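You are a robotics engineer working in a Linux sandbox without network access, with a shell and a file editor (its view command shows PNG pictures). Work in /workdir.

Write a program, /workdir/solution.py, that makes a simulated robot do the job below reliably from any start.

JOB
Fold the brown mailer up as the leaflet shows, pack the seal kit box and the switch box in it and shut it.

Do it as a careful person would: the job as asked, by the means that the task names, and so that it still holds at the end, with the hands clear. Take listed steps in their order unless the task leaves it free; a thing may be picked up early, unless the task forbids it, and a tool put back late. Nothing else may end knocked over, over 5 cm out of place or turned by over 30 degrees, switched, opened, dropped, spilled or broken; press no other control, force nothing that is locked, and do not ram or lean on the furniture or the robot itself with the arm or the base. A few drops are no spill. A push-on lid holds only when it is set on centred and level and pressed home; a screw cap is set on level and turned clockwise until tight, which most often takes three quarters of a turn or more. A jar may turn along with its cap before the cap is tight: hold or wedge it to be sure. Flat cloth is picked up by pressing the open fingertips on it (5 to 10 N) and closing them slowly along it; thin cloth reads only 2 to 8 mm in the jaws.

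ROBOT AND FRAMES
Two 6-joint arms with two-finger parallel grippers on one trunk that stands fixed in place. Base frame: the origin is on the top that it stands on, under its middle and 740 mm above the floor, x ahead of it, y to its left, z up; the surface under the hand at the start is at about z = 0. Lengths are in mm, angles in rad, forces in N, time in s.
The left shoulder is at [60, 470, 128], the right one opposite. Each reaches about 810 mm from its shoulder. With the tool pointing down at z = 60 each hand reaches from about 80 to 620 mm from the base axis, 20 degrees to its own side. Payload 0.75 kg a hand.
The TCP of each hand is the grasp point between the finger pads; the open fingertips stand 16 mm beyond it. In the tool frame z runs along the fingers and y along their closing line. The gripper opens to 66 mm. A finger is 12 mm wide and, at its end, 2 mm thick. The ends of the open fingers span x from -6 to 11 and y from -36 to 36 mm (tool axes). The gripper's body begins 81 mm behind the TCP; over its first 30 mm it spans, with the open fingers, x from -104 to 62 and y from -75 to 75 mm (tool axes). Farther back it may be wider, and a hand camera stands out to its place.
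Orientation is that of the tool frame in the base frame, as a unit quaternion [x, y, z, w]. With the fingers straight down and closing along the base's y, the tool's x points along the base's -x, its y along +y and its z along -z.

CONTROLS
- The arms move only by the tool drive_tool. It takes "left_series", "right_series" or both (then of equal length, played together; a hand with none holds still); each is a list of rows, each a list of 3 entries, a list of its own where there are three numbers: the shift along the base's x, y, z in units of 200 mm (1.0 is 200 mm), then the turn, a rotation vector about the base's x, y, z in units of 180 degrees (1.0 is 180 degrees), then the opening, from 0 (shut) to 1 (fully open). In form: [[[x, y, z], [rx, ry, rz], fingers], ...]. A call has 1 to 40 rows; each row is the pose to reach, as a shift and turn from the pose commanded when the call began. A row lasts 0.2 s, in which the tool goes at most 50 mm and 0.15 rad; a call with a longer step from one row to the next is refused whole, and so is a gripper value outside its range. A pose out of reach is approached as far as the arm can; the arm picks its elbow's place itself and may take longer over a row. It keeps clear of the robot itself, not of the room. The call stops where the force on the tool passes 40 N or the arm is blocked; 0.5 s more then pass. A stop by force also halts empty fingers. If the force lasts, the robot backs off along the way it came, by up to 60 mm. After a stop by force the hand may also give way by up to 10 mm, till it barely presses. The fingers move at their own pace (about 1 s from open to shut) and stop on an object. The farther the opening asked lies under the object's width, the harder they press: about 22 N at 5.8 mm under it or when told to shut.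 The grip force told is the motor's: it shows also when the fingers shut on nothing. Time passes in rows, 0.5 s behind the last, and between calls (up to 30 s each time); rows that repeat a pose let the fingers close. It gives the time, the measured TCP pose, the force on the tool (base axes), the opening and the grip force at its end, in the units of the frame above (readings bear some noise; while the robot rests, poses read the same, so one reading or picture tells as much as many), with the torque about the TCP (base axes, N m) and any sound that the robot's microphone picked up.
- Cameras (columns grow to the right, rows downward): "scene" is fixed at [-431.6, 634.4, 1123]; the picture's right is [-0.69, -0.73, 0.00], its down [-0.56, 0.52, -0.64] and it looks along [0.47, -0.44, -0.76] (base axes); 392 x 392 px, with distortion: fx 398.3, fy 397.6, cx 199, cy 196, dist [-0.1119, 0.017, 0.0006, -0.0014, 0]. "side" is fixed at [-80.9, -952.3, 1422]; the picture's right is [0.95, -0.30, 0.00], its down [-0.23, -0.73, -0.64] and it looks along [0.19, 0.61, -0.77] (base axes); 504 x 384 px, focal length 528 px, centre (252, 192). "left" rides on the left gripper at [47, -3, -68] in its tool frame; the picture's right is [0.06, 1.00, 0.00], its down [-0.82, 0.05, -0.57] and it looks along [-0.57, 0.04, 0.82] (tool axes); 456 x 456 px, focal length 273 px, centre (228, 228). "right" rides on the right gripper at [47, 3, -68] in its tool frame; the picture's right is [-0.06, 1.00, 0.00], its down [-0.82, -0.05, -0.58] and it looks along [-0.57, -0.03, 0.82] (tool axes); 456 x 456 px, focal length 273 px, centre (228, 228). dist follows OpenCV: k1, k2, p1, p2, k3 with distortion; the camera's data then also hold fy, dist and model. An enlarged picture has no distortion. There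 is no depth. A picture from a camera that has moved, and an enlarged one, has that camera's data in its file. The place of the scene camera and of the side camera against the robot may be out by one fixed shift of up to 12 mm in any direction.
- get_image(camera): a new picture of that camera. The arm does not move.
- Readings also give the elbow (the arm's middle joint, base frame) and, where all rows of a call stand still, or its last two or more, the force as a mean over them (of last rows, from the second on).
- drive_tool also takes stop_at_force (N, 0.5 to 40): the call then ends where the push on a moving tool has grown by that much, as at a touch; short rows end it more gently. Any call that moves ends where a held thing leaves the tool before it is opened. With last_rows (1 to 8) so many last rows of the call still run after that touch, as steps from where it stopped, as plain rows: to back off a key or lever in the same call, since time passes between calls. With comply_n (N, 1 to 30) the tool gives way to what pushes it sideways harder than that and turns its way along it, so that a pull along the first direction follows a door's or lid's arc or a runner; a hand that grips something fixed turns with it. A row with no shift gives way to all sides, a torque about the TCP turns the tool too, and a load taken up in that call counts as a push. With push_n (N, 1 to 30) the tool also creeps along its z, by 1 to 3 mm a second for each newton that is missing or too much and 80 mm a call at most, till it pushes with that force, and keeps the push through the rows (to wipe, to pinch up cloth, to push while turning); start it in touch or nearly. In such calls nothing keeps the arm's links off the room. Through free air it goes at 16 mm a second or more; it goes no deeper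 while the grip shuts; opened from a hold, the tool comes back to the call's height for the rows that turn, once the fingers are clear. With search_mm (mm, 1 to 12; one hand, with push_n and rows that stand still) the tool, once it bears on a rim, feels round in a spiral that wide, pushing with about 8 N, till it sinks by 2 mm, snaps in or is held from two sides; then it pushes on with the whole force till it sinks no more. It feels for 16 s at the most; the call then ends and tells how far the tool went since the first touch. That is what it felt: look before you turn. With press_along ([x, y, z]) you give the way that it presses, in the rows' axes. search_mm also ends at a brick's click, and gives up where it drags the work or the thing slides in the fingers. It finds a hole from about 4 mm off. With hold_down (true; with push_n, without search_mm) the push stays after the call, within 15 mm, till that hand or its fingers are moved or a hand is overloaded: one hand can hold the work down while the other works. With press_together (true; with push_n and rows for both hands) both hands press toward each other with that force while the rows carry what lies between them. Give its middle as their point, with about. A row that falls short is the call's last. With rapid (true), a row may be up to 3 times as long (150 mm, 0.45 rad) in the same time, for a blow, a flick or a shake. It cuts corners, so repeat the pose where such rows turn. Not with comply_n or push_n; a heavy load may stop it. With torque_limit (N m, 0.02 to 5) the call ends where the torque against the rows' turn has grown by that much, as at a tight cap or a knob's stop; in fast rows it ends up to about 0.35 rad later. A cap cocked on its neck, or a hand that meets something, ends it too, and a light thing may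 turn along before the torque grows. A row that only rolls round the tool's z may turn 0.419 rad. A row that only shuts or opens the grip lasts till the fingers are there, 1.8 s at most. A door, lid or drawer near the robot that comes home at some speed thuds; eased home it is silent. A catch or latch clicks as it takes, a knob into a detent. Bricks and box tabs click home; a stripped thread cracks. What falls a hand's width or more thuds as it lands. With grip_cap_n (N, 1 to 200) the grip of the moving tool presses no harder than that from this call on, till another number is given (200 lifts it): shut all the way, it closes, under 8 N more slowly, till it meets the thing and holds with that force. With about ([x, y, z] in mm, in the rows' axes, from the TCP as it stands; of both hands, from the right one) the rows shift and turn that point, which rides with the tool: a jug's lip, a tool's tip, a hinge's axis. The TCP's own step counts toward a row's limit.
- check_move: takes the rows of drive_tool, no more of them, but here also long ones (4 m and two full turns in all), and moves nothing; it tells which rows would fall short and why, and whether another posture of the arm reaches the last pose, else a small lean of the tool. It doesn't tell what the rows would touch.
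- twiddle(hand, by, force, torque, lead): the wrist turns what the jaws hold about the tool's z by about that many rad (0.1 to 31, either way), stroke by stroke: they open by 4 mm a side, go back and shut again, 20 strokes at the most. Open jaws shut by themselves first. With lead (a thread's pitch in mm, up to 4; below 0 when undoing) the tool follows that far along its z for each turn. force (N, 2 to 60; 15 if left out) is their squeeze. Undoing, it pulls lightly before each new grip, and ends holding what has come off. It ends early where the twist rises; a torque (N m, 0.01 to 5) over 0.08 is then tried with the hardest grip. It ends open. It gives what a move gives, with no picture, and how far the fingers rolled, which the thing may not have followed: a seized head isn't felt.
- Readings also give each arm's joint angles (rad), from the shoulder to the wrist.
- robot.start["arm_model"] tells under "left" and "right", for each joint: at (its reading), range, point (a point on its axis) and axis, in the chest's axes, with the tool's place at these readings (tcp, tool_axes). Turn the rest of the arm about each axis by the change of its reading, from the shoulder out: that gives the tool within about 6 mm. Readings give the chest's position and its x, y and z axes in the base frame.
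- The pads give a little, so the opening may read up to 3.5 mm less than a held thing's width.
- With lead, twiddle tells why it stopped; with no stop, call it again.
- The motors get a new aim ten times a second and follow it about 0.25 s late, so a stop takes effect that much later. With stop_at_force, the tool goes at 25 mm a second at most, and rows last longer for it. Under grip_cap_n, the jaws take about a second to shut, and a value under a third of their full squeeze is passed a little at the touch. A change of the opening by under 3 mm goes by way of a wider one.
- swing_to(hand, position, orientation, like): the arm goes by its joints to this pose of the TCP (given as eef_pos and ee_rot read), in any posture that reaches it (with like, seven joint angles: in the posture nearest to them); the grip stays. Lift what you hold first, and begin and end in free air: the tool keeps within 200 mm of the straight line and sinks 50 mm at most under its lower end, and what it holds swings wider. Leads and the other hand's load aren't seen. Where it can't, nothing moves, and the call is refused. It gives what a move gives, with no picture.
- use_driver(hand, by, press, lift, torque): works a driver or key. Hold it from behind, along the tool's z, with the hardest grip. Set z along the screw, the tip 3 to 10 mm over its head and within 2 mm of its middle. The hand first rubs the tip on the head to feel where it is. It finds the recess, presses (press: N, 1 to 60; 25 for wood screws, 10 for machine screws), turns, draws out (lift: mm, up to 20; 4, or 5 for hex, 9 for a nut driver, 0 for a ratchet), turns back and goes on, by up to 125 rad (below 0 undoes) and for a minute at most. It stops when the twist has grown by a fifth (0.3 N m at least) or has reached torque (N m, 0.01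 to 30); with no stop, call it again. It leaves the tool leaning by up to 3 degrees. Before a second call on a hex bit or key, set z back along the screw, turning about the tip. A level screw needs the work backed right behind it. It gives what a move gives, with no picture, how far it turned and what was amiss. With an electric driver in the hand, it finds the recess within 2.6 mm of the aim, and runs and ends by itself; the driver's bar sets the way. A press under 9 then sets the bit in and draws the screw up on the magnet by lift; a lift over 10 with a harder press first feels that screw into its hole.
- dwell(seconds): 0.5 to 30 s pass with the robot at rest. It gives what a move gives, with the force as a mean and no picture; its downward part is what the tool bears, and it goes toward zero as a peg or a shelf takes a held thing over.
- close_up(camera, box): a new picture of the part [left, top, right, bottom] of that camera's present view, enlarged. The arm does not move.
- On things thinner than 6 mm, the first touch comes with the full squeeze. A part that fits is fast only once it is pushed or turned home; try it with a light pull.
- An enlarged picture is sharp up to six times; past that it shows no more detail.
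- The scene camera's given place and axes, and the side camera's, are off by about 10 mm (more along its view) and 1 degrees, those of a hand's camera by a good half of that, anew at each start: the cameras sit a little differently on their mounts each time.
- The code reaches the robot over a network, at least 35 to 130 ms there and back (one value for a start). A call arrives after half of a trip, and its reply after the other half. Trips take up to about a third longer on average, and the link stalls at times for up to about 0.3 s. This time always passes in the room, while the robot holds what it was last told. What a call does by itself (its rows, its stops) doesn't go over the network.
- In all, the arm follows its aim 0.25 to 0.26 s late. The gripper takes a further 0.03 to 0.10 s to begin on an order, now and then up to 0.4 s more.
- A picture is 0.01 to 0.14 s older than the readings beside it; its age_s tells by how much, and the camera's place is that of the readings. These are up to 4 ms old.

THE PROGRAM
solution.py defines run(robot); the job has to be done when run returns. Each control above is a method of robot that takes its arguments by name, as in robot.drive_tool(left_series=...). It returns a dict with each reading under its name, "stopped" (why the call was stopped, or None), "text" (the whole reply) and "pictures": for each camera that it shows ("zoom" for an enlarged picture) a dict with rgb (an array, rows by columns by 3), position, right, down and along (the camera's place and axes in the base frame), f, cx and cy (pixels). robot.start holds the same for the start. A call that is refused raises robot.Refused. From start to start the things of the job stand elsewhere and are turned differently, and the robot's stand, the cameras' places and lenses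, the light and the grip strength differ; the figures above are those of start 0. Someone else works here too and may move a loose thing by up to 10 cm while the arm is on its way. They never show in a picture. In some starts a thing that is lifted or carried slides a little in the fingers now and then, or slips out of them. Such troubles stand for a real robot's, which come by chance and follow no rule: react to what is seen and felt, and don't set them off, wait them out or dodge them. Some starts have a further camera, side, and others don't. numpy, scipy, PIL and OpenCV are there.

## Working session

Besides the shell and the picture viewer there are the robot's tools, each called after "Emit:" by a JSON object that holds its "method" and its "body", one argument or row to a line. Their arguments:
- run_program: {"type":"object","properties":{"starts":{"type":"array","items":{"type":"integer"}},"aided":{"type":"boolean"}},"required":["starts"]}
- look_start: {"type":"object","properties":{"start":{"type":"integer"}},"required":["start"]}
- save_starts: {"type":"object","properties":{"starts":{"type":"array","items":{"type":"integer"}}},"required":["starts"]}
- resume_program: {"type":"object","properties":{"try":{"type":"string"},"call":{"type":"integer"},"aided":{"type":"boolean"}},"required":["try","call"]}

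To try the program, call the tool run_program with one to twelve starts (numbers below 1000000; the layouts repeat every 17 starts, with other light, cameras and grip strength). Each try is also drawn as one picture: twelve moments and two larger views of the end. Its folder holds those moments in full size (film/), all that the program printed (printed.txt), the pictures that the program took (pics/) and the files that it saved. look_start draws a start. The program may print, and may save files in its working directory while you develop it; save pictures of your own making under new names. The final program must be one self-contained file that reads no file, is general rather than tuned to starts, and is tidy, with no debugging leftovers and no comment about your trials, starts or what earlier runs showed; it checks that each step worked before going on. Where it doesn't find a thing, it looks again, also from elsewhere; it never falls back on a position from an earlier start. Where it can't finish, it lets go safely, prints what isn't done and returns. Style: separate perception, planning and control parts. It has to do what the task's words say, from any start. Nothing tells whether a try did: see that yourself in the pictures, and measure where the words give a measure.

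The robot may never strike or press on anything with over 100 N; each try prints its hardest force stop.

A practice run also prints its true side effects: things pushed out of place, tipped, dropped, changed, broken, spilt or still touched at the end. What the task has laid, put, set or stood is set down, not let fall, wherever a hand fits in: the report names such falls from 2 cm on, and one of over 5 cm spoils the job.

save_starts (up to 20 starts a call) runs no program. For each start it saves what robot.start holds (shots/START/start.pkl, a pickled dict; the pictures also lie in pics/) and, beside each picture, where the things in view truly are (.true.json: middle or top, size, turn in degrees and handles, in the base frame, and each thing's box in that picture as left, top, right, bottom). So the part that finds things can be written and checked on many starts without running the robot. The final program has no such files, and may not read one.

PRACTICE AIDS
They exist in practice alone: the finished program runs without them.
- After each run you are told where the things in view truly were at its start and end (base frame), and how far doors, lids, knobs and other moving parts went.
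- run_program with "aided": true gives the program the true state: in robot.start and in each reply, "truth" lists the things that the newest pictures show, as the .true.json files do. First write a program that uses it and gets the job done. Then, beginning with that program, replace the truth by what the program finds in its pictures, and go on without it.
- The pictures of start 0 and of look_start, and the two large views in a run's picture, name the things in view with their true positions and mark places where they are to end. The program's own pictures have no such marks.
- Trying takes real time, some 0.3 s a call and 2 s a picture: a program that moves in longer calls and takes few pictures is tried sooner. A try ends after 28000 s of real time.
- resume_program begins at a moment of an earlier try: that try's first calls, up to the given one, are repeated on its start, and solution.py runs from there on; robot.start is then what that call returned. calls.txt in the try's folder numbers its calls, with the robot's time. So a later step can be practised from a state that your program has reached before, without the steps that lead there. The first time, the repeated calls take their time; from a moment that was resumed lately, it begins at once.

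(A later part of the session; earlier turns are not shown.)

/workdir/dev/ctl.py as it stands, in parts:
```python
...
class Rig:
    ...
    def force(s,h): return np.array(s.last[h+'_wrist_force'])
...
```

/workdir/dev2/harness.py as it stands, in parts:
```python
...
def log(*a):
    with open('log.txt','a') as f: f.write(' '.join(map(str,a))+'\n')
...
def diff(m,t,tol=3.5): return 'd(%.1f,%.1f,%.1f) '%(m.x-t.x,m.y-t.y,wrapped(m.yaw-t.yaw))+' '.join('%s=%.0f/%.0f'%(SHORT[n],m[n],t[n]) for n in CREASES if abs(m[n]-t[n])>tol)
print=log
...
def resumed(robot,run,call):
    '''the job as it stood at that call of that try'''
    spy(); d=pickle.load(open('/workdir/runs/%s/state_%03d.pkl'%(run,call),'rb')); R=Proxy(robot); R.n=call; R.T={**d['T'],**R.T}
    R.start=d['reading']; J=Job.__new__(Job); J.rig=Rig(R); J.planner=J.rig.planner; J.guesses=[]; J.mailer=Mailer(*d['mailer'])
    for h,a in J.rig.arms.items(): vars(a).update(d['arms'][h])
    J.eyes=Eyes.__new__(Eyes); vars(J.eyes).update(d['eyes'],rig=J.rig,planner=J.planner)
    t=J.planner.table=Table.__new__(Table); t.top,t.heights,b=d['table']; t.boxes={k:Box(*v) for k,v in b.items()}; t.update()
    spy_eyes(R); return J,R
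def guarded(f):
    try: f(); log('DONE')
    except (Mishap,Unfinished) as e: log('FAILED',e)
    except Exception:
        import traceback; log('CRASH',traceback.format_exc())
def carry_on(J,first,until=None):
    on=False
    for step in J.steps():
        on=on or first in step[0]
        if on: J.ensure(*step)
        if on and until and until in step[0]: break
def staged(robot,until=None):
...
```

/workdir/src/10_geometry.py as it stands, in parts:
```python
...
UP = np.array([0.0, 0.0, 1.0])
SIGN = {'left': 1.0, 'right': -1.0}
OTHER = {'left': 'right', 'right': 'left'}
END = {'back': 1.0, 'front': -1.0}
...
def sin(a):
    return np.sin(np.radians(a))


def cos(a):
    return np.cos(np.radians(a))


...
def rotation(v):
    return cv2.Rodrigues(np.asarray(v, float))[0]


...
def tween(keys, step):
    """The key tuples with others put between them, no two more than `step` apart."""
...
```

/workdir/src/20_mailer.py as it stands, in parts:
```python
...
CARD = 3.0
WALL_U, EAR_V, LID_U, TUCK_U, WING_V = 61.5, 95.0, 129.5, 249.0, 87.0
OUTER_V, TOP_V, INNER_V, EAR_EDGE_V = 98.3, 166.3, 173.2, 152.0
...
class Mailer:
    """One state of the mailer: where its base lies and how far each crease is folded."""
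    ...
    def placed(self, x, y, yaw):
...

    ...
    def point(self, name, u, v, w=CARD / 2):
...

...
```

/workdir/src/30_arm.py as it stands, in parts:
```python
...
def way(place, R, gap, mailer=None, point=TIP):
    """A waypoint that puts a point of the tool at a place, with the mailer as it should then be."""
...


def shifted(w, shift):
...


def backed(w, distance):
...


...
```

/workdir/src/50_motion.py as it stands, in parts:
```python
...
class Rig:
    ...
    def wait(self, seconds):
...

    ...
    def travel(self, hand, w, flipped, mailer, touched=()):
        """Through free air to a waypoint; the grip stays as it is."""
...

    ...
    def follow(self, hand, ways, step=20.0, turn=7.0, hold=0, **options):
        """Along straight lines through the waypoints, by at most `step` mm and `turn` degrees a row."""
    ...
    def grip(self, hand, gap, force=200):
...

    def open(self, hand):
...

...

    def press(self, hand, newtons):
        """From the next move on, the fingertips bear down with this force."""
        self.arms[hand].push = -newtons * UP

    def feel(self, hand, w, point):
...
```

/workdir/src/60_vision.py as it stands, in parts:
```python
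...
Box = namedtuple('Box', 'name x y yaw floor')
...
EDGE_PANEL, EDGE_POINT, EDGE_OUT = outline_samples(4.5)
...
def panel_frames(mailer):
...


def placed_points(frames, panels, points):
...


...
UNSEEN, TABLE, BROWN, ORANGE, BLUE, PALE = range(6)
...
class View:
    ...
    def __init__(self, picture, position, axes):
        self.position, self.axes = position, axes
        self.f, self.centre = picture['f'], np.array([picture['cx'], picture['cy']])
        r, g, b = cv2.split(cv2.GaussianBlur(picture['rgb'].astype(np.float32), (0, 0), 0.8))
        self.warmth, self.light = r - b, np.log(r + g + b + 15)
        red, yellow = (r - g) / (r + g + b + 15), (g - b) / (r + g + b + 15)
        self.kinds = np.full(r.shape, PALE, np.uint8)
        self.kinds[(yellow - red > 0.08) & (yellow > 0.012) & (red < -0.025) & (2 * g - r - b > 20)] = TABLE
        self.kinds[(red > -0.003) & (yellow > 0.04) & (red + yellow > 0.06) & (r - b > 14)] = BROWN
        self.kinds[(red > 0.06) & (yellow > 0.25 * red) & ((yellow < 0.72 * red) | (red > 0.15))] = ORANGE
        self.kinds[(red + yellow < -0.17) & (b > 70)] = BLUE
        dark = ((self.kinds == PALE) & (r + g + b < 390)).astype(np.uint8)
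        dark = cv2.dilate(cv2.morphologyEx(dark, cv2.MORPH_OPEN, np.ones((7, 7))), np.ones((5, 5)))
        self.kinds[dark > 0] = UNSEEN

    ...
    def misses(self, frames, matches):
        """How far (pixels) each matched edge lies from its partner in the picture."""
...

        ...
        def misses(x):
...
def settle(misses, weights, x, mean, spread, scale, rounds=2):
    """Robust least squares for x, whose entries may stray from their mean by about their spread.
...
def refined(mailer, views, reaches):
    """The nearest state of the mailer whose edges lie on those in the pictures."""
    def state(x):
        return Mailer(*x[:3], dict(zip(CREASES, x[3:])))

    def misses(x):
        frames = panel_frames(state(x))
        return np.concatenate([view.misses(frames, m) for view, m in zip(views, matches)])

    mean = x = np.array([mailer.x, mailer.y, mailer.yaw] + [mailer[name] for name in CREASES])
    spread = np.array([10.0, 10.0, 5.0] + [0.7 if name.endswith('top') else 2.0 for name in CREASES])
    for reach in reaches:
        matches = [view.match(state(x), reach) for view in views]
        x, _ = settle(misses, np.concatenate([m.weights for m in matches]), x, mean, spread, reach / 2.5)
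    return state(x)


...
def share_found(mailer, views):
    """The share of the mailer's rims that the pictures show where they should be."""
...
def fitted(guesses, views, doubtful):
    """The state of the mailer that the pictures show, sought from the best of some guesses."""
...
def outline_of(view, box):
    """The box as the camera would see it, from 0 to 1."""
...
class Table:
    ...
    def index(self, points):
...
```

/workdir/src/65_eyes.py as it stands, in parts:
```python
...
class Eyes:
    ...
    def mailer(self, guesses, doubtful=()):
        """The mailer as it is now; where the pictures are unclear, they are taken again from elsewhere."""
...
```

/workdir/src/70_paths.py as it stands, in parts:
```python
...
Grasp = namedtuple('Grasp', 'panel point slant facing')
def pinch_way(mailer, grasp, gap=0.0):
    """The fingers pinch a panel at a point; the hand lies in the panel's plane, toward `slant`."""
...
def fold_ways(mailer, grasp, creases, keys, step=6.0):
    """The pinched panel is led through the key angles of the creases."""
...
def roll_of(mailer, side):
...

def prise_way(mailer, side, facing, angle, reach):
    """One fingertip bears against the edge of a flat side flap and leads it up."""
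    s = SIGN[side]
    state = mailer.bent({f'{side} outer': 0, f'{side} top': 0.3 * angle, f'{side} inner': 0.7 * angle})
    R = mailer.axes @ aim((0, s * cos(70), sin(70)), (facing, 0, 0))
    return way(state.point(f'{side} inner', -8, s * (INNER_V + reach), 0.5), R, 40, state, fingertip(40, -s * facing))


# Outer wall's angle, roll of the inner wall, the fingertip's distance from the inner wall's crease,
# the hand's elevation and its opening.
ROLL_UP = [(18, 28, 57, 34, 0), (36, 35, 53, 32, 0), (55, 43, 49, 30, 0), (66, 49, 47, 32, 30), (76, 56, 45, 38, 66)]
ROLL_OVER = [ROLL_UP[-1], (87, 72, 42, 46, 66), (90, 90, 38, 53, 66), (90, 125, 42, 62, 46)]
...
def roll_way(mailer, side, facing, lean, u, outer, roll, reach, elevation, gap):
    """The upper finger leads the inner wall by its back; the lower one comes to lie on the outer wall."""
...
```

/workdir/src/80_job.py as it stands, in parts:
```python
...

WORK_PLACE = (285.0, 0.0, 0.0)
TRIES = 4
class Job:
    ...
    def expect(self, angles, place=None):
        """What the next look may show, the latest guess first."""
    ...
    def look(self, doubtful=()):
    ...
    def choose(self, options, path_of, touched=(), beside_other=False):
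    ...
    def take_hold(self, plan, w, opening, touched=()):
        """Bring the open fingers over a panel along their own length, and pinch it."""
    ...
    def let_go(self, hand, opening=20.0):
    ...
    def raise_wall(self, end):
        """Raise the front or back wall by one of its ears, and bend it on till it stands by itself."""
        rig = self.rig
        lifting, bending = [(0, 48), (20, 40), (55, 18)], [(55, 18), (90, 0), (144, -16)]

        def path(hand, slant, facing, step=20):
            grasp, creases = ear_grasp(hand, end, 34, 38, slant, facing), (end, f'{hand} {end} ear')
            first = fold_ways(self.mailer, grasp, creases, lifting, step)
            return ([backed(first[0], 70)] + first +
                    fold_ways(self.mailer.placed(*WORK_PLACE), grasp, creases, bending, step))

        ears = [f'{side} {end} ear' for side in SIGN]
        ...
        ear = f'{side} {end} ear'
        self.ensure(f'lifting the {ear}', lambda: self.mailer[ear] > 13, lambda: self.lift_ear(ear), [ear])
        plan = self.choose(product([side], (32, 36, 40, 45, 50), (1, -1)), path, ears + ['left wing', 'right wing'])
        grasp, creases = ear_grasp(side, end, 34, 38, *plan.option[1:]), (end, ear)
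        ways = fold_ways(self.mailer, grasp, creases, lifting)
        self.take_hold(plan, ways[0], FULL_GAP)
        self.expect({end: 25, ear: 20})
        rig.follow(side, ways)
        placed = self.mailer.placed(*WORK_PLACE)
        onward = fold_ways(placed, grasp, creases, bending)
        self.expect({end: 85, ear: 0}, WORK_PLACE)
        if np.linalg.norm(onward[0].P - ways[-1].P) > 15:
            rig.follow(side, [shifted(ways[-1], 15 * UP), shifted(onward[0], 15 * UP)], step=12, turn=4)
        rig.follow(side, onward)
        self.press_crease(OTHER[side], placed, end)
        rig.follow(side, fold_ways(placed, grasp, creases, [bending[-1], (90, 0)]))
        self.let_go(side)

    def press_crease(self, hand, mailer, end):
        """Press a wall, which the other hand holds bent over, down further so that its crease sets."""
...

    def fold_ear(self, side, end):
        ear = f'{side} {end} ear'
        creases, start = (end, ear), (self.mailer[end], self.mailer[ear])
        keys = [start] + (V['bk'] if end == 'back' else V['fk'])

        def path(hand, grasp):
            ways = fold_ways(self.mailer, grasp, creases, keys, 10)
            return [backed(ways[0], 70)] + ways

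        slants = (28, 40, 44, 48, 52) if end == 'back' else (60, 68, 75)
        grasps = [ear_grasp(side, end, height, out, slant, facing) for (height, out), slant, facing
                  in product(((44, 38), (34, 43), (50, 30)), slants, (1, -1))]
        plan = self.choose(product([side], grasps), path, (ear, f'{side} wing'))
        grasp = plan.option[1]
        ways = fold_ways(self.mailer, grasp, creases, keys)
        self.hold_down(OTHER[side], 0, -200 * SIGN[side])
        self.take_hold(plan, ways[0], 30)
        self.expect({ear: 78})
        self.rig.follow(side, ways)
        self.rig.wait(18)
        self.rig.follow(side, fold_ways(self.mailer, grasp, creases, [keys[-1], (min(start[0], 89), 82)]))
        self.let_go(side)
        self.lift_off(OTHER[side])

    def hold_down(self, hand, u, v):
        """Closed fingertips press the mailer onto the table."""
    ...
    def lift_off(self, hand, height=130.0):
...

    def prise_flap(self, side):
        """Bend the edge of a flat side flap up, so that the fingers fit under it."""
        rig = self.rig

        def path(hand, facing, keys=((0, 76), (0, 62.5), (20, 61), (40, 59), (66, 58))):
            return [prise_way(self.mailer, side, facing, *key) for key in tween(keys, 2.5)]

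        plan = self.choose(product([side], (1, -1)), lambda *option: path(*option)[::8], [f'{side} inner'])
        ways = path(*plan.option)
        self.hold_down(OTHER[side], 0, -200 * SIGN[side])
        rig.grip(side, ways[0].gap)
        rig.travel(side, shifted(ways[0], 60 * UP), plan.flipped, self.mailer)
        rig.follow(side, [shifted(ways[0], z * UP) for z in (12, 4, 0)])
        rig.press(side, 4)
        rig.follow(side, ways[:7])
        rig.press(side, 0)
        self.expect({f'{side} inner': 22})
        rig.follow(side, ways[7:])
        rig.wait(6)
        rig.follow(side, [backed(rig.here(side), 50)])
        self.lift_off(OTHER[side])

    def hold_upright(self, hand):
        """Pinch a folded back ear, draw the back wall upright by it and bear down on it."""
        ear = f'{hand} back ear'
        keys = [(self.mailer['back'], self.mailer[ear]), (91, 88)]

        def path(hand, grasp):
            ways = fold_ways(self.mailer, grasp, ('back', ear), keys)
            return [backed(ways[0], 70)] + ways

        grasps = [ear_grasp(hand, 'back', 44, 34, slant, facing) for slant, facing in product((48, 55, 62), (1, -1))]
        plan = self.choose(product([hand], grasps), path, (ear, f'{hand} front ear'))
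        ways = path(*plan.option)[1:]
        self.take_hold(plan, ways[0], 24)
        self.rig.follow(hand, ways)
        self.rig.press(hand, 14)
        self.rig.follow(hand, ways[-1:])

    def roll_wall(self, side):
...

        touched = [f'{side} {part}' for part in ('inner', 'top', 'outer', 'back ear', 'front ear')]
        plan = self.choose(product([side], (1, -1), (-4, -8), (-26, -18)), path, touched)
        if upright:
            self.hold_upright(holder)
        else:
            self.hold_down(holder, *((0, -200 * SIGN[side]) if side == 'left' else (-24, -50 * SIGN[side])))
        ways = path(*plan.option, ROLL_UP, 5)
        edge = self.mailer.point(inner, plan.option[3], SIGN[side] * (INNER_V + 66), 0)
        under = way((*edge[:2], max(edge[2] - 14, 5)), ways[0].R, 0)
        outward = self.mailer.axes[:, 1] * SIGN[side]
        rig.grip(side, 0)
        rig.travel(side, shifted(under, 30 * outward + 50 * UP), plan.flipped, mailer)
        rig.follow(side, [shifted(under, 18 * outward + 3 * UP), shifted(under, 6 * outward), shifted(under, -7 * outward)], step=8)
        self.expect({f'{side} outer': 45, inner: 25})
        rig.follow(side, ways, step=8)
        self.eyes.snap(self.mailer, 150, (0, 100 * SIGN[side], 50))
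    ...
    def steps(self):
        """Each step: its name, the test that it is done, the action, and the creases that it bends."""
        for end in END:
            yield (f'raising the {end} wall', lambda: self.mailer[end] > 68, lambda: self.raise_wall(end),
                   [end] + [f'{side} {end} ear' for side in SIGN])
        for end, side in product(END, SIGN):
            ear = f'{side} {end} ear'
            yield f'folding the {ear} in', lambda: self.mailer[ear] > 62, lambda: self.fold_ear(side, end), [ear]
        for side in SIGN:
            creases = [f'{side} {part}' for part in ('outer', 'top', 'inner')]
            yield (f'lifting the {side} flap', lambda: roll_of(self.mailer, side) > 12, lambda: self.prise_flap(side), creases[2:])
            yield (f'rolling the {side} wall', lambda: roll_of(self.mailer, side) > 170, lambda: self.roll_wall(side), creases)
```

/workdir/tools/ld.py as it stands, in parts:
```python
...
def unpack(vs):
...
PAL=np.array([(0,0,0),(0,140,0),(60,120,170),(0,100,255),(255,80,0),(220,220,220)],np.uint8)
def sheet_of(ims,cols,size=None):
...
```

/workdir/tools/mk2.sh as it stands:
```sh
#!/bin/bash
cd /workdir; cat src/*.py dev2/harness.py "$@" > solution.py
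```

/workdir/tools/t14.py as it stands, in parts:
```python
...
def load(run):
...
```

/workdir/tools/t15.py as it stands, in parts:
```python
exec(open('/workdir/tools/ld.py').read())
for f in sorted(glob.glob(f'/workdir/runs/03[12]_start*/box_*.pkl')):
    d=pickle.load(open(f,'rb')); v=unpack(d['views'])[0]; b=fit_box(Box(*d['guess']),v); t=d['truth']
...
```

```bash
cd /workdir; python - <<'E'
p='src/80_job.py'; s=open(p).read()
old=s[s.index("        self.press_crease(OTHER[side], placed, end)\n"):s.index("    def fold_ear")]
s=s.replace(old,"""        rig.wait(25)
        rig.follow(side, fold_ways(placed, grasp, creases, [bending[-1], (90, 0)]))
        self.let_go(side)

""")
s=s.replace("[(55, 18), (90, 0), (144, -16)]","[(68, 11), (90, 0), (148, -16)]")
s=s.replace("""            first = fold_ways(self.mailer, grasp, creases, lifting, step)
            return ([backed(first[0], 70)] + first +
                    fold_ways(self.mailer.placed(*WORK_PLACE), grasp, creases, bending, step))""","""            first = fold_ways(self.mailer, grasp, creases, lifting, step)
            return [backed(first[0], 70)] + first + fold_ways(goal(hand), grasp, creases, bending, step)""")
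s=s.replace("""        def path(hand, slant, facing, step=20):
            grasp, creases = ear_grasp""","""        def goal(hand):
            \"\"\"The work place, less the slide and turn that the bending gives the base.\"\"\"
            return self.mailer.placed(WORK_PLACE[0] + 8 * END[end], 0, 4 * SIGN[hand] * END[end])

        def path(hand, slant, facing, step=20):
            grasp, creases = ear_grasp""")
s=s.replace("placed = self.mailer.placed(*WORK_PLACE)\n        onward","placed = goal(side)\n        onward")
s=s.replace("WORK_PLACE = (285.0, 0.0, 0.0)","WORK_PLACE = (288.0, 0.0, 0.0)")
old=s[s.index("    def prise_flap"):s.index("    def hold_upright")]
s=s.replace(old,'''    def prise_flap(self, side):
        """Bend the edge of a flat side flap up, so that the fingers fit under it."""
        rig, outward = self.rig, self.mailer.axes[:, 1] * SIGN[side]

        def at(facing, angle, reach=64.0):
            return prise_way(self.mailer, side, facing, angle, reach)

        plan = self.choose(product([side], (1, -1)), lambda hand, facing: [at(facing, angle) for angle in (0, 35, 70)],
                           [f'{side} inner'])
        facing = plan.option[1]
        self.hold_down(OTHER[side], 0, -200 * SIGN[side])
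        rig.grip(side, at(facing, 0).gap)
        rig.travel(side, shifted(at(facing, 0, 76), 60 * UP), plan.flipped, self.mailer)
        rig.follow(side, [shifted(at(facing, 0, 76), z * UP) for z in (12, 4, 0)])
        rig.press(side, 3)
        rig.follow(side, [at(facing, 0, 76), at(facing, 0)], step=3)
        self.expect({f'{side} inner': 24})
        for first, last in ((0, 1), (1, 20), (20, 45), (45, 70)):
            rig.push(side, -9 * (outward * cos(last) + UP * sin(0.8 * last)) - 3 * (first == 0) * UP)
            rig.follow(side, [at(facing, angle) for (angle,) in tween([[first], [last]], 3)[1:]], hold=2 * (first == 0))
        rig.wait(6)
        rig.press(side, 0)
        rig.follow(side, [at(facing, 70, 78), shifted(at(facing, 70, 78), 50 * UP)])
        self.lift_off(OTHER[side])

''')
s=s.replace("lambda: roll_of(self.mailer, side) > 12, lambda: self.prise_flap(side), creases[2:]","lambda: flap_edge(self.mailer, side, 0)[2] > 17, lambda: self.prise_flap(side), creases[2:]")
s=s.replace("""edge = self.mailer.point(inner, plan.option[3], SIGN[side] * (INNER_V + 66), 0)""","""edge = flap_edge(self.mailer, side, plan.option[3])""")
open(p,'w').write(s)
p='src/70_paths.py'; s=open(p).read()
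s=s.replace("def prise_way(","""def flap_edge(mailer, side, u):
    return mailer.point(f'{side} inner', u, SIGN[side] * (INNER_V + 66), 0)


def prise_way(""")
open(p,'w').write(s)
p='src/50_motion.py'; s=open(p).read()
s=s.replace('''    def press(self, hand, newtons):
        """From the next move on, the fingertips bear down with this force."""
        self.arms[hand].push = -newtons * UP
''','''    def push(self, hand, force):
        """From the next move on, the fingertips push with this force (N) on what they touch."""
        self.arms[hand].push = force

    def press(self, hand, newtons):
        self.push(hand, -newtons * UP)
''')
open(p,'w').write(s)
p='src/60_vision.py'; s=open(p).read()
s=s.replace("""        frames = panel_frames(state(x))
        return np.concatenate([view.misses(frames, m) for view, m in zip(views, matches)])
""","""        frames = panel_frames(state(x))
        sunk = np.minimum(placed_points(frames, EDGE_PANEL[::4], EDGE_POINT[::4])[:, 2] - CARD / 2, 0)
        return np.concatenate([view.misses(frames, m) for view, m in zip(views, matches)] + [0.3 * sunk])
""")
s=s.replace("""        x, _ = settle(misses, np.concatenate([m.weights for m in matches]), x, mean, spread, reach / 2.5)
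    return state(x)""","""        weights = np.concatenate([m.weights for m in matches] + [np.full(len(EDGE_PANEL[::4]), 30.0)])
        x, _ = settle(misses, weights, x, mean, spread, reach / 2.5)
    return state(x)""")
open(p,'w').write(s)
E
cat > tools/t17.py <<'E'
exec(open('/workdir/tools/ld.py').read())
for f in sorted(glob.glob('/workdir/runs/'+sys.argv[1]+'/look_*.pkl')):
    d=pickle.load(open(f,'rb')); vs=unpack(d['views']); T=Mailer(*d['truth']); t=time.time()
    m=fitted([Mailer(*g) for g in d['guesses']],vs,d['doubtful']); print(f[14:],diff(m,T),'%.2f %.1fs'%(share_found(m,vs),time.time()-t),'edge',[round(flap_edge(x,s,0)[2]) for s in SIGN for x in (m,T)])
E
python tools/t17.py '03[24]_start[45]' | cut -c1-150
```

```text
032_start4/look_177.pkl d(1.6,2.8,0.7)  0.88 0.5s edge [0, 0, 0, 0]
032_start4/look_202.pkl d(3.2,4.7,0.7) li=-2/0 ri=-3/-0 0.85 1.3s edge [2, 2, 0, 0]
032_start4/look_233.pkl d(3.5,4.7,0.7) rfe=29/25 ri=-4/-0 0.83 0.6s edge [0, 1, 0, 0]
032_start4/look_259.pkl d(3.3,4.8,0.7)  0.86 1.2s edge [1, 1, 1, 1]
032_start4/look_284.pkl d(3.3,4.9,0.8)  0.86 0.6s edge [1, 1, 0, 0]
032_start4/look_309.pkl d(3.4,4.9,0.8) ri=-2/0 0.88 0.6s edge [0, 0, 0, 0]
032_start4/look_333.pkl d(3.0,4.7,0.8) lfe=84/81 ri=-3/0 0.89 0.6s edge [0, 0, 0, 0]
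032_start4/look_357.pkl d(3.0,4.8,0.8) lfe=84/81 ri=-3/0 0.89 0.6s edge [0, -1, 0, 0]
032_start4/look_380.pkl d(3.1,4.7,0.7) lfe=84/81 ri=-3/0 0.89 0.6s edge [0, 0, 0, 0]
032_start4/look_403.pkl d(2.8,4.7,0.7) lfe=84/81 ri=-3/0 0.89 0.6s edge [0, 0, 0, 0]
032_start4/look_431.pkl d(3.2,4.8,0.8) lfe=84/81 lt=-3/-0 li=3/-0 ri=-3/0 0.90 1.2s edge [0, 0, 0, 0]
032_start4/look_463.pkl d(3.0,4.9,0.7) lfe=84/81 lt=-3/-0 li=3/-0 ri=-4/0 0.90 1.2s edge [0, 0, 0, 0]
034_start5/look_169.pkl d(5.4,-1.2,-0.2)  0.86 0.3s edge [0, 0, 0, 0]
034_start5/look_199.pkl d(5.4,-1.0,-0.3)  0.86 0.5s edge [0, 0, 0, 0]
034_start5/look_236.pkl d(4.1,-1.8,-0.3) rbe=-0/-14 ri=-3/-0 0.77 1.4s edge [2, 2, 0, 0]
034_start5/look_268.pkl d(4.0,-1.6,-0.4) rbe=1/-14 ri=-5/-0 0.77 0.6s edge [1, 2, 0, 0]
034_start5/look_276.pkl d(3.9,-1.7,-0.4) rbe=1/-14 ro=3/0 ri=-5/-0 0.76 1.1s edge [1, 2, 1, 0]
034_start5/look_282.pkl d(4.0,-1.4,-0.4) rbe=1/-14 ro=3/0 ri=-5/-0 0.77 1.1s edge [1, 2, 0, 0]
```

```bash
cd /workdir; cat > dev2/x3.py <<'E'
def run(robot):
    global V,TRIES; TRIES=2
    V=dict(bk=[(78,35),(80,130)],fk=[(88,70),(88,143)],hold='B'); log(V)
    staged(robot,until='rolling the right')
E
tools/mk2.sh dev2/x3.py; python tools/dry2.py 4 | tail -14
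```

```text
#### lifting the left flap at call 209
  plan ('left', -1)  25 {} 0.0s
  plan ('right', -90.0)  21 {} 0.0s
#### rolling the left wall at call 228
  plan ('left', 1, -4, -26) flip 1 {'joints': 4, 'left wing': 10, 'lid': 11, 'shoulder': 12} 0.2s
  plan ('right', Grasp(panel='right back ear', point=(105.5, -129.0), slant=(-35.00000000000001), facing=1.0))  13 {} 0.1s
#### lifting the right flap at call 256
  plan ('right', -1)  24 {} 0.0s
  plan ('left', 90.0)  18 {} 0.0s
#### rolling the right wall at call 275
  plan ('right', 1, -8, -26) flip 3 {'right wing': 9, 'lid': 10, 'joints': 11, 'shoulder': 13} 0.2s
  plan ('left', 0)  3 {'left inner': 8, 'front': 10, 'left top': 10, 'left front ear': 12} 0.0s
DONE
time 677
```

Emit:
{"method": "run_program", "body": {
  "starts": [1,4,8],
  "aided": true
}}

```text
start 1: the program ran to its end; ended at 152 s after 148 calls; force stops 0; side effects: none; picture: runs/035_start1/film.png
truly, at the start (base frame, mm): brown mailer middle [82.0, 182.0, 2.0], turned -101.0 degrees; seal kit box middle [326.0, -86.0, 10.0], turned -62.0 degrees; brown mailer inside top [86.0, 181.0, 3.0], turned -101.0 degrees; switch box middle [188.0, -144.0, 11.0], turned 117.0 degrees; brown mailer right lid wing middle [246.0, 35.0, 2.0], turned to 0.0 degrees (shut 90.0, open 0.0); brown mailer tuck flap middle [356.0, 128.0, 2.0], turned to -0.0 degrees (shut 90.0, open 0.0); brown mailer lid middle [268.0, 145.0, 2.0], turned to -0.0 degrees (shut 90.0, open 0.0); mailer leaflet middle [551.0, 142.0, 133.0], turned -89.0 degrees; brown mailer right back ear middle [150.0, 43.0, 2.0], turned to 0.0 degrees (shut 90.0, open 0.0); brown mailer left lid wing middle [290.0, 255.0, 2.0], turned to 0.0 degrees (shut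 90.0, open 0.0); brown mailer left back ear middle [198.0, 284.0, 2.0], turned to 0.0 degrees (shut 90.0, open 0.0); brown mailer back wall middle [176.0, 163.0, 2.0], turned to -0.0 degrees (shut 90.0, open 0.0); brown mailer left inner wall middle [122.0, 385.0, 2.0], turned to 0.0 degrees (shut 90.0, open 0.0); brown mailer left wall top middle [115.0, 348.0, 2.0], turned to 0.0 degrees (shut 90.0, open 0.0); brown mailer right outer wall middle [56.0, 52.0, 2.0], turned to 0.0 degrees (shut 90.0, open 0.0); brown mailer right wall top middle [49.0, 15.0, 2.0], turned to 0.0 degrees (shut 90.0, open 0.0)
truly, at the end (base frame, mm): brown mailer middle [82.0, 182.0, 2.0], turned -101.0 degrees; seal kit box middle [326.0, -86.0, 10.0], turned -62.0 degrees; brown mailer inside top [86.0, 181.0, 3.0], turned -101.0 degrees; switch box middle [188.0, -144.0, 11.0], turned 117.0 degrees; brown mailer right lid wing middle [246.0, 35.0, 2.0], turned to 0.0 degrees (shut 90.0, open 0.0); brown mailer right back ear middle [150.0, 43.0, 2.0], turned to 0.0 degrees (shut 90.0, open 0.0); brown mailer tuck flap middle [356.0, 128.0, 2.0], turned to -0.0 degrees (shut 90.0, open 0.0); brown mailer right inner wall middle [42.0, -21.0, 2.0], turned to 0.0 degrees (shut 90.0, open 0.0); brown mailer lid middle [268.0, 145.0, 2.0], turned to -0.0 degrees (shut 90.0, open 0.0); brown mailer right wall top middle [49.0, 15.0, 2.0], turned to 0.0 degrees (shut 90.0, open 0.0); brown mailer right outer wall middle [56.0, 52.0, 2.0], turned to 0.0 degrees (shut 90.0, open 0.0); brown mailer back wall middle [176.0, 163.0, 2.0], turned to -0.0 degrees (shut 90.0, open 0.0); mailer leaflet middle [551.0, 142.0, 133.0], turned -89.0 degrees; brown mailer left lid wing middle [290.0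, 255.0, 2.0], turned to 0.0 degrees (shut 90.0, open 0.0); brown mailer left back ear middle [198.0, 284.0, 2.0], turned to 0.0 degrees (shut 90.0, open 0.0); brown mailer left inner wall middle [122.0, 385.0, 2.0], turned to 0.0 degrees (shut 90.0, open 0.0)
truly, parts that move: brown mailer right lid wing turns from 90 (shut) to 0 (open) degrees: 0 at the start, 0 to 0 on the way, 0 at the end; brown mailer tuck flap turns from 90 (shut) to 0 (open) degrees: -0 at the start, -0 to -0 on the way, -0 at the end; brown mailer lid turns from 90 (shut) to 0 (open) degrees: -0 at the start, -0 to -0 on the way, -0 at the end; brown mailer right back ear turns from 90 (shut) to 0 (open) degrees: 0 at the start, 0 to 0 on the way, 0 at the end; brown mailer left lid wing turns from 90 (shut) to 0 (open) degrees: 0 at the start, 0 to 0 on the way, 0 at the end; brown mailer left back ear turns from 90 (shut) to 0 (open) degrees: 0 at the start, 0 to 0 on the way, 0 at the end; brown mailer back wall turns from 90 (shut) to 0 (open) degrees: -0 at the start, -0 to -0 on the way, -0 at the end; brown mailer left inner wall turns from 90 (shut) to 0 (open) degrees: 0 at the start, 0 to 0 on the way, 0 at the end

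start 4: the program ran to its end; ended at 733 s after 402 calls; force stops 0; side effects: none; picture: runs/035_start4/film.png
truly, at the start (base frame, mm): brown mailer middle [162.0, 155.0, 2.0], turned -86.0 degrees; seal kit box middle [463.0, -213.0, 10.0], turned 146.0 degrees; brown mailer inside top [166.0, 155.0, 3.0], turned -86.0 degrees; switch box middle [209.0, -170.0, 11.0], turned -57.0 degrees; brown mailer lid middle [351.0, 169.0, 2.0], turned to -0.0 degrees (shut 90.0, open 0.0); brown mailer tuck flap middle [441.0, 176.0, 2.0], turned to -0.0 degrees (shut 90.0, open 0.0); brown mailer right lid wing middle [360.0, 57.0, 2.0], turned to 0.0 degrees (shut 90.0, open 0.0); mailer leaflet middle [592.0, 127.0, 133.0], turned -91.0 degrees; brown mailer left lid wing middle [343.0, 281.0, 2.0], turned to 0.0 degrees (shut 90.0, open 0.0); brown mailer back wall middle [257.0, 162.0, 2.0], turned to -0.0 degrees (shut 90.0, open 0.0); brown mailer right back ear middle [265.0, 40.0, 2.0], turned to 0.0 degrees (shut 90.0, open 0.0); brown mailer left back ear middle [247.0, 284.0, 2.0], turned to 0.0 degrees (shut 90.0, open 0.0); brown mailer right inner wall middle [177.0, -51.0, 2.0], turned to 0.0 degrees (shut 90.0, open 0.0); brown mailer right wall top middle [175.0, -15.0, 2.0], turned to 0.0 degrees (shut 90.0, open 0.0); brown mailer right outer wall middle [172.0, 23.0, 2.0], turned to 0.0 degrees (shut 90.0, open 0.0); brown mailer left outer wall middle [152.0, 287.0, 2.0], turned to 0.0 degrees (shut 90.0, open 0.0)
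truly, at the end (base frame, mm): brown mailer middle [277.0, -8.0, 2.0], turned -90.0 degrees; seal kit box middle [463.0, -213.0, 10.0], turned 146.0 degrees; brown mailer inside top [281.0, -8.0, 3.0], turned -90.0 degrees; switch box middle [319.0, -347.0, 11.0], turned -1.0 degrees; brown mailer left lid wing middle [366.0, 104.0, 127.0], turned to 0.2 degrees (shut 90.0, open 0.0); brown mailer right lid wing middle [366.0, -121.0, 127.0], turned to 0.2 degrees (shut 90.0, open 0.0); brown mailer tuck flap middle [386.0, -8.0, 215.0], turned to -0.0 degrees (shut 90.0, open 0.0); brown mailer lid middle [366.0, -8.0, 126.0], turned to 0.0 degrees (shut 90.0, open 0.0); brown mailer left front ear middle [238.0, 91.0, 38.0], turned to 81.4 degrees (shut 90.0, open 0.0); brown mailer left back ear middle [320.0, 93.0, 39.0], turned to 77.2 degrees (shut 90.0, open 0.0); brown mailer right front ear middle [238.0, -107.0, 38.0], turned to 81.6 degrees (shut 90.0, open 0.0); brown mailer right back ear middle [319.0, -109.0, 39.0], turned to 77.3 degrees (shut 90.0, open 0.0); brown mailer left wall top middle [277.0, 162.0, 2.0], turned to -0.3 degrees (shut 90.0, open 0.0); brown mailer left inner wall middle [277.0, 199.0, 2.0], turned to -0.2 degrees (shut 90.0, open 0.0); brown mailer right wall top middle [277.0, -178.0, 2.0], turned to -0.2 degrees (shut 90.0, open 0.0); brown mailer left outer wall middle [277.0, 124.0, 2.0], turned to 0.3 degrees (shut 90.0, open 0.0)
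truly, parts that move: brown mailer lid turns from 90 (shut) to 0 (open) degrees: -0 at the start, -0 to 0.1 on the way, 0 at the end; brown mailer tuck flap turns from 90 (shut) to 0 (open) degrees: -0 at the start, -0 to -0 on the way, -0 at the end; brown mailer right lid wing turns from 90 (shut) to 0 (open) degrees: 0 at the start, 0 to 0.3 on the way, 0.2 at the end; brown mailer left lid wing turns from 90 (shut) to 0 (open) degrees: 0 at the start, 0 to 0.2 on the way, 0.2 at the end; brown mailer back wall turns from 90 (shut) to 0 (open) degrees: -0 at the start, -0 to 142.2 on the way, 77.5 at the end; brown mailer right back ear turns from 90 (shut) to 0 (open) degrees: 0 at the start, -13 to 130.4 on the way, 77.3 at the end; brown mailer left back ear turns from 90 (shut) to 0 (open) degrees: 0 at the start, -13.2 to 130.2 on the way, 77.2 at the end; brown mailer right inner wall turns from 90 (shut) to 0 (open) degrees: 0 at the start, -0.2 to 1.4 on the way, 0.2 at the end

start 8: the program ran to its end; ended at 731 s after 407 calls; force stops 0; side effects: none; picture: runs/035_start8/film.png
truly, at the start (base frame, mm): brown mailer middle [133.0, 65.0, 2.0], turned -83.0 degrees; seal kit box middle [520.0, -277.0, 10.0], turned 65.0 degrees; brown mailer inside top [137.0, 65.0, 3.0], turned -83.0 degrees; switch box middle [172.0, -226.0, 11.0], turned 140.0 degrees; brown mailer lid middle [321.0, 88.0, 2.0], turned to 0.0 degrees (shut 90.0, open 0.0); brown mailer tuck flap middle [410.0, 99.0, 2.0], turned to -0.0 degrees (shut 90.0, open 0.0); brown mailer right lid wing middle [335.0, -24.0, 2.0], turned to 0.0 degrees (shut 90.0, open 0.0); mailer leaflet middle [556.0, 91.0, 133.0], turned -102.0 degrees; brown mailer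 back wall middle [228.0, 76.0, 2.0], turned to -0.0 degrees (shut 90.0, open 0.0); brown mailer left lid wing middle [308.0, 199.0, 2.0], turned to 0.0 degrees (shut 90.0, open 0.0); brown mailer right back ear middle [241.0, -46.0, 2.0], turned to 0.0 degrees (shut 90.0, open 0.0); brown mailer left back ear middle [211.0, 198.0, 2.0], turned to 0.0 degrees (shut 90.0, open 0.0); stapler arm middle [581.0, -475.0, 41.0], turned to -0.0 degrees (shut 0.0, open 9.0); brown mailer right outer wall middle [149.0, -67.0, 2.0], turned to 0.0 degrees (shut 90.0, open 0.0); brown mailer right wall top middle [153.0, -104.0, 2.0], turned to 0.0 degrees (shut 90.0, open 0.0); brown mailer left outer wall middle [117.0, 196.0, 2.0], turned to 0.0 degrees (shut 90.0, open 0.0)
truly, at the end (base frame, mm): brown mailer middle [281.0, -1.0, 2.0], turned -90.0 degrees; seal kit box middle [520.0, -277.0, 10.0], turned 65.0 degrees; brown mailer inside top [285.0, -1.0, 3.0], turned -90.0 degrees; switch box middle [329.0, -344.0, 11.0], turned -179.0 degrees; brown mailer left lid wing middle [373.0, 111.0, 126.0], turned to 0.2 degrees (shut 90.0, open 0.0); brown mailer right lid wing middle [372.0, -114.0, 126.0], turned to 0.2 degrees (shut 90.0, open 0.0); brown mailer tuck flap middle [394.0, -2.0, 214.0], turned to -0.7 degrees (shut 90.0, open 0.0); brown mailer lid middle [372.0, -2.0, 126.0], turned to 0.1 degrees (shut 90.0, open 0.0); brown mailer left back ear middle [324.0, 100.0, 40.0], turned to 77.5 degrees (shut 90.0, open 0.0); brown mailer left front ear middle [243.0, 99.0, 37.0], turned to 80.9 degrees (shut 90.0, open 0.0); brown mailer right back ear middle [323.0, -102.0, 40.0], turned to 77.3 degrees (shut 90.0, open 0.0); brown mailer right front ear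 middle [242.0, -99.0, 37.0], turned to 82.1 degrees (shut 90.0, open 0.0); brown mailer left wall top middle [282.0, 169.0, 2.0], turned to -0.1 degrees (shut 90.0, open 0.0); brown mailer left inner wall middle [282.0, 206.0, 2.0], turned to -0.1 degrees (shut 90.0, open 0.0); brown mailer left outer wall middle [282.0, 132.0, 2.0], turned to 0.1 degrees (shut 90.0, open 0.0); brown mailer right wall top middle [280.0, -171.0, 2.0], turned to -0.2 degrees (shut 90.0, open 0.0)
truly, parts that move: brown mailer lid turns from 90 (shut) to 0 (open) degrees: 0 at the start, 0 to 0.3 on the way, 0.1 at the end; brown mailer tuck flap turns from 90 (shut) to 0 (open) degrees: -0 at the start, -0.9 to -0 on the way, -0.7 at the end; brown mailer right lid wing turns from 90 (shut) to 0 (open) degrees: 0 at the start, 0 to 0.2 on the way, 0.2 at the end; brown mailer back wall turns from 90 (shut) to 0 (open) degrees: -0 at the start, -0 to 142.1 on the way, 76.4 at the end; brown mailer left lid wing turns from 90 (shut) to 0 (open) degrees: 0 at the start, 0 to 0.2 on the way, 0.2 at the end; brown mailer right back ear turns from 90 (shut) to 0 (open) degrees: 0 at the start, -2.9 to 130.3 on the way, 77.3 at the end; brown mailer left back ear turns from 90 (shut) to 0 (open) degrees: 0 at the start, -12.4 to 130.7 on the way, 77.5 at the end; stapler arm turns from 0 (shut) to 9 (open) degrees: -0 at the start, -0 to -0 on the way, -0 at the end
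```

```bash
cd /workdir; for s in 1 4 8; do echo == $s; grep -v '^[0-9]' runs/035_start$s/log.txt | grep -v '  plan\|  box' | cut -c1-170 | tail -14; done
```

```text
== 1
{'bk': [(78, 35), (80, 130)], 'fk': [(88, 70), (88, 143)], 'hold': 'B'}
  calibrated M(82,182,-12)  | d(0.2,-0.1,-0.6)  ['scene', 'side'] 6s [array([ 0.5,  0.1, -0.1,  0.3, -1. ,  1.3]), array([-0.1, -0. ,  0.4, -1. ,  1.2,  0.8])]
#### clear seal kit box at call 130
clearing the table: the seal kit box has moved
clearing the table: the seal kit box has moved
FAILED making room for the mailer
== 4
  look M(287,-1,0) ba=77 fr=84 lfe=2 | d(3.7,4.9,0.8)  share 0.85 1.7s
#### folding the left back ear in at call 254
  look M(286,-2,0) ba=78 fr=84 lbe=76 | d(4.0,4.9,0.8)  share 0.86 0.7s
#### folding the right back ear in at call 279
  look M(285,-1,0) ba=78 fr=84 lbe=76 lfe=3 rbe=77 | d(3.9,5.1,0.8)  share 0.89 0.9s
#### folding the left front ear in at call 304
  look M(284,-2,0) ba=78 fr=83 lbe=76 lfe=84 rbe=76 ri=-2 | d(4.0,5.1,0.7)  share 0.89 0.7s
#### folding the right front ear in at call 328
  look M(283,-0,0) ba=78 fr=82 lbe=76 lfe=85 rbe=76 rfe=84 ri=-2 | d(3.5,5.0,0.8)  share 0.89 0.8s
#### lifting the left flap at call 352
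  look M(282,-2,1) ba=78 fr=82 lbe=77 lfe=85 rbe=76 rfe=83 | d(3.7,4.9,0.8)  share 0.90 0.6s
#### lifting the left flap at call 377
  look M(281,-3,1) ba=78 fr=82 lbe=77 lfe=85 rbe=76 rfe=83 | d(3.7,5.0,0.7)  share 0.91 0.9s
FAILED lifting the left flap
== 8
  look M(288,1,-0) ba=76 tu=-3 fr=85 rw=2 rbe=-3 rfe=2 | d(-0.1,1.8,0.3)  share 0.80 1.7s
#### folding the left back ear in at call 260
  look M(286,-0,-0) ba=77 tu=-3 fr=85 lbe=75 rbe=-2 rfe=2 | d(-0.2,0.9,0.1)  share 0.82 0.8s
#### folding the right back ear in at call 284
  look M(284,1,-0) ba=77 tu=-3 fr=85 lbe=75 rbe=77 rfe=2 | d(0.4,1.1,0.2)  share 0.84 0.9s
#### folding the left front ear in at call 309
  look M(284,0,-0) ba=77 tu=-2 fr=84 lbe=75 lfe=83 rbe=78 rfe=2 | d(0.0,1.2,0.2)  share 0.84 0.6s
#### folding the right front ear in at call 333
  look M(283,2,-0) ba=77 fr=83 lbe=75 lfe=82 rbe=77 rfe=83 ri=-3 | d(0.2,1.4,0.1)  share 0.84 0.8s
#### lifting the left flap at call 357
  look M(282,1,-0) ba=77 tu=-2 fr=83 lbe=75 lfe=82 rbe=76 rfe=83 | d(0.5,1.2,0.2)  share 0.84 0.7s
#### lifting the left flap at call 382
  look M(281,0,-0) ba=77 tu=-2 fr=82 lbe=75 lfe=82 rbe=77 rfe=84 | d(0.2,1.1,0.2)  share 0.82 0.6s
FAILED lifting the left flap
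```

```bash
cd /workdir; for s in 4 8; do sed -n '/#### lifting the left flap/,$p' runs/035_start$s/log.txt | sed -n '8,19p' | cut -c1-120; done; grep -A3 'clear seal' runs/035_start1/log.txt | cut -c1-100;  grep '  box' runs/035_start1/log.txt; python - <<'E'
exec(open('/workdir/tools/ld.py').read())
ims=[]
for f in sorted(glob.glob(f'/workdir/runs/035_start1/box_*.pkl'))[2:4]:
    d=pickle.load(open(f,'rb')); v=unpack(d['views'])[0]; o=v.rgb[...,::-1].copy(); o[cv2.Canny((outline_of(v,Box(*d['guess']))*255).astype(np.uint8),50,100)>0]=(255,0,255)
    ims+=[o,PAL[v.kinds]]
sheet_of(ims[:2],2,(330,330))
E
```

```text
357 656s dr l e7/1 F[-1 0 -2] g39.6/0 M(280,-5,-0) 
358 658s sw l e1/0 F[ 3 -3 -1] g39.6/0 M(280,-5,-0) 
359 659s dr l e1/0 F[0 1 7] g39.6/0 M(280,-5,-0) 
360 661s dr l e4/0 F[-4 12 12] g40.4/2 M(280,-5,-0) 
361 662s dr l e1/0 F[-1 12 -3] g41.8/6 M(280,-5,-0) 
362 664s dr l e1/0 F[ 1 10 -1] g41.4/5 M(279,-6,-0) lt=8 li=9
363 667s dr l e5/1 F[ 0 1 -3] g39.6/0 M(279,-6,-0) lt=-0 li=-0
364 669s dr l e3/0 F[-3 4 -1] g39.6/0 M(279,-6,-0) 
365 676s dw M(279,-6,-0) 
366 677s dr l e1/0 F[ 0 1 -3] g39.6/0 M(279,-6,-0) 
367 679s dr r e2/1 F[ 0 0 -2] g0.1/15 M(278,-7,-0) 
368 681s dr l e3/0 F[ 0 0 -3] g65.6/0 M(278,-7,-0) 
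362 655s dr l e7/1 F[0 0 1] g39.9/0 M(282,0,-1) 
363 657s sw l e1/0 F[ 3 -3 0] g39.9/0 M(282,0,-1) 
364 658s dr l e0/0 F[-1 2 9] g39.9/0 M(282,0,-1) 
365 660s dr l e3/1 F[-4 9 9] g40.4/1 M(282,0,-1) 
366 661s dr l e0/0 F[-1 13 -2] g41.9/6 M(282,0,-1) 
367 663s dr l e6/1 F[ 0 -1 -4] g40.1/0 M(282,-0,-0) 
368 666s dr l e5/0 F[ 0 0 -4] g40.1/0 M(282,-0,-0) 
369 668s dr l e3/1 F[-2 3 -1] g40.1/0 M(282,-0,-0) 
370 675s dw M(282,0,-0) 
371 676s dr l e1/0 F[ 1 0 -2] g40.1/0 M(282,0,-0) 
372 678s dr r e1/1 F[-1 1 -2] g0.0/24 M(282,-1,-0) 
373 680s dr l e2/0 F[-2 -2 -3] g65.9/0 M(282,-1,-0) 
#### clear seal kit box at call 130
  plan ('right', 0)  31 {} 0.0s
131 133s sw r e2/0 F[-3 -3 0] g65.9/0 M(82,182,-11) 
132 134s dw M(82,182,-11) 
  box seal kit box (322,-88,117) d(-3.5,-2.5,-1.0)
  box switch box (186,-145,116) d(-2.5,-1.0,-0.5)
  box seal kit box None [326.0, -86.0, 10.0]
  box seal kit box (324,-88,117) d(-2.5,-1.5,-1.0)
  box seal kit box None [326.0, -86.0, 10.0]
  box seal kit box (323,-88,117) d(-3.0,-2.5,-1.0)
```

View /workdir/view/a.png

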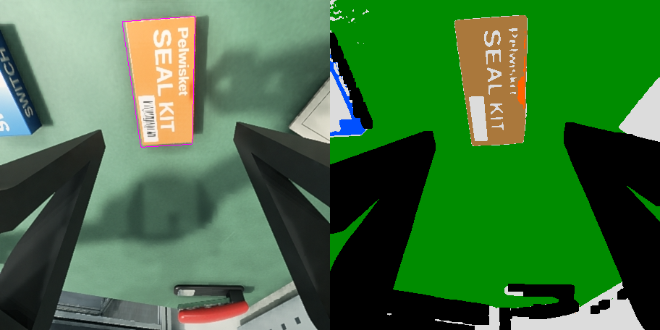

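```bash
cd /workdir; python - <<'E'
p='src/60_vision.py'; s=open(p).read()
s=s.replace("self.kinds[(red > 0.06) & (yellow > 0.25 * red) & ((yellow < 0.72 * red) | (red > 0.15))] = ORANGE","""ruddy = (yellow < 0.72 * red) | (red > np.where(r > 240, 0.08, 0.135))
        self.kinds[(red > 0.06) & (yellow > 0.25 * red) & ruddy] = ORANGE""")
open(p,'w').write(s)
p='src/70_paths.py'; s=open(p).read()
old=s[s.index("def prise_way("):s.index("# Outer wall's angle")]
s=s.replace(old,'''def turned_about(w, pivot, axis, angle):
    turn = rotation(np.radians(angle) * axis)
    return w._replace(P=pivot + turn @ (w.P - pivot), R=turn @ w.R)


''')
open(p,'w').write(s)
p='src/80_job.py'; s=open(p).read()
old=s[s.index("    def prise_flap"):s.index("    def hold_upright")]
s=s.replace(old,'''    def hold_front(self, hand):
        """Pinch the front wall from above, on the hand's own side; gives the waypoint."""
        s = SIGN[hand]

        def path(hand, slant, facing):
            w = pinch_way(self.mailer, Grasp('front', (-WALL_U - 46, 35 * s), 180 - s * slant, facing))
            return [backed(w, 70), w]

        plan = self.choose(product([hand], (15, 25, 35), (1, -1)), path, ['front'])
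        w = path(*plan.option)[1]
        self.take_hold(plan, w, 24)
        return w

    def lift_flap(self, side):
        """One hand tips the mailer back, so that the other gets under a flat side flap and bends it up."""
        rig, holder, outward = self.rig, OTHER[side], self.mailer.axes[:, 1] * SIGN[side]

        def path(hand, facing):
            return [roll_way(self.mailer, side, facing, 0, -34, *key) for key in tween(FLAP_UP, 5)]

        plan = self.choose(product([side], (1, -1)), path, [f'{side} inner'])
        ways, edge = path(*plan.option), flap_edge(self.mailer, side, -34)
        under = way((*edge[:2], 4.5), ways[0].R, 0)
        rig.grip(side, 0)
        rig.travel(side, shifted(under, 30 * outward + 50 * UP), plan.flipped, self.mailer)
        rig.follow(side, [shifted(under, 22 * outward + 8 * UP), shifted(under, 14 * outward)])
        hold = self.hold_front(holder)
        rig.follow(holder, [turned_about(hold, self.mailer.at(WALL_U, 0, 0), self.mailer.axes[:, 1], 9)], step=5)
        rig.follow(side, [shifted(under, -10 * outward)], step=6)
        rig.follow(holder, [hold], step=5)
        rig.press(holder, 12)
        rig.follow(holder, [hold])
        self.expect({f'{side} outer': 17})
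        rig.follow(side, ways, step=10)
        rig.wait(5)
        rig.follow(side, [shifted(ways[-1], 70 * outward)])
        rig.press(holder, 0)
        self.let_go(holder)

''')
s=s.replace("self.prise_flap(side), creases[2:]","self.lift_flap(side), creases[:1]")
open(p,'w').write(s)
p='src/70_paths.py'; s=open(p).read()
s=s.replace("ROLL_UP = [","FLAP_UP = [(5, 4, 54, 34, 0), (25, 12, 52, 34, 0), (46, 18, 52, 30, 0)]\nROLL_UP = [")
open(p,'w').write(s)
E
python tools/t15.py 2>&1 | grep -c None; sed -i "s/03\[12\]_start\*\/box/03[1-5]_start*\/box/" tools/t15.py; python tools/t15.py | grep '^035' | head -8
tools/mk2.sh dev2/x3.py; python tools/dry2.py 4 | tail -14
cat > dev2/x4.py <<'E'
def run(robot):
    global V,TRIES; TRIES=1
    V=dict(hold='B'); log(V)
    J,R=resumed(robot,'035_start4',352)
    def f():
        J.look(); carry_on(J,'lifting the left flap','rolling the left')
    guarded(f)
E
tools/mk2.sh dev2/x4.py
```

```text
0
035_start1/box_127.pkl ('seal', array([-3.5, -2.5, -1. ]), np.float64(0.62))
035_start1/box_130.pkl ('swit', array([-2.5, -1. , -0.5]), np.float64(0.52))
035_start1/box_133.pkl ('seal', array([-2.5, -1. , -1. ]), np.float64(0.62))
035_start1/box_139.pkl ('seal', array([-2.5, -1.5, -1. ]), np.float64(0.66))
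035_start1/box_142.pkl ('seal', array([-2.5, -1.5, -1. ]), np.float64(0.61))
035_start1/box_148.pkl ('seal', array([-3. , -2.5, -1. ]), np.float64(0.63))
035_start4/box_130.pkl ('seal', array([7.5, 7. , 0.5]), np.float64(0.81))
035_start4/box_133.pkl ('swit', array([7.5, 4.5, 0.5]), np.float64(0.6))
#### lifting the left flap at call 209
  plan ('left', -1)  3 {'shoulder': 5, 'table': 7} 0.1s
  plan ('right', 15, 1)  25 {} 0.0s
#### rolling the left wall at call 228
  plan ('left', 1, -4, -26) flip 1 {'joints': 4, 'left wing': 10, 'lid': 11, 'shoulder': 12} 0.2s
  plan ('right', Grasp(panel='right back ear', point=(105.5, -129.0), slant=(-35.00000000000001), facing=1.0))  13 {} 0.1s
#### lifting the right flap at call 256
  plan ('right', 1)  0 {'shoulder': 4, 'things': 5, 'table': 7} 0.1s
  plan ('left', 15, -1)  21 {} 0.0s
#### rolling the right wall at call 275
  plan ('right', 1, -8, -26) flip 3 {'right wing': 9, 'lid': 10, 'joints': 11, 'shoulder': 13} 0.2s
  plan ('left', 0)  3 {'left inner': 8, 'front': 10, 'left top': 10, 'left front ear': 12} 0.0s
DONE
time 673
```

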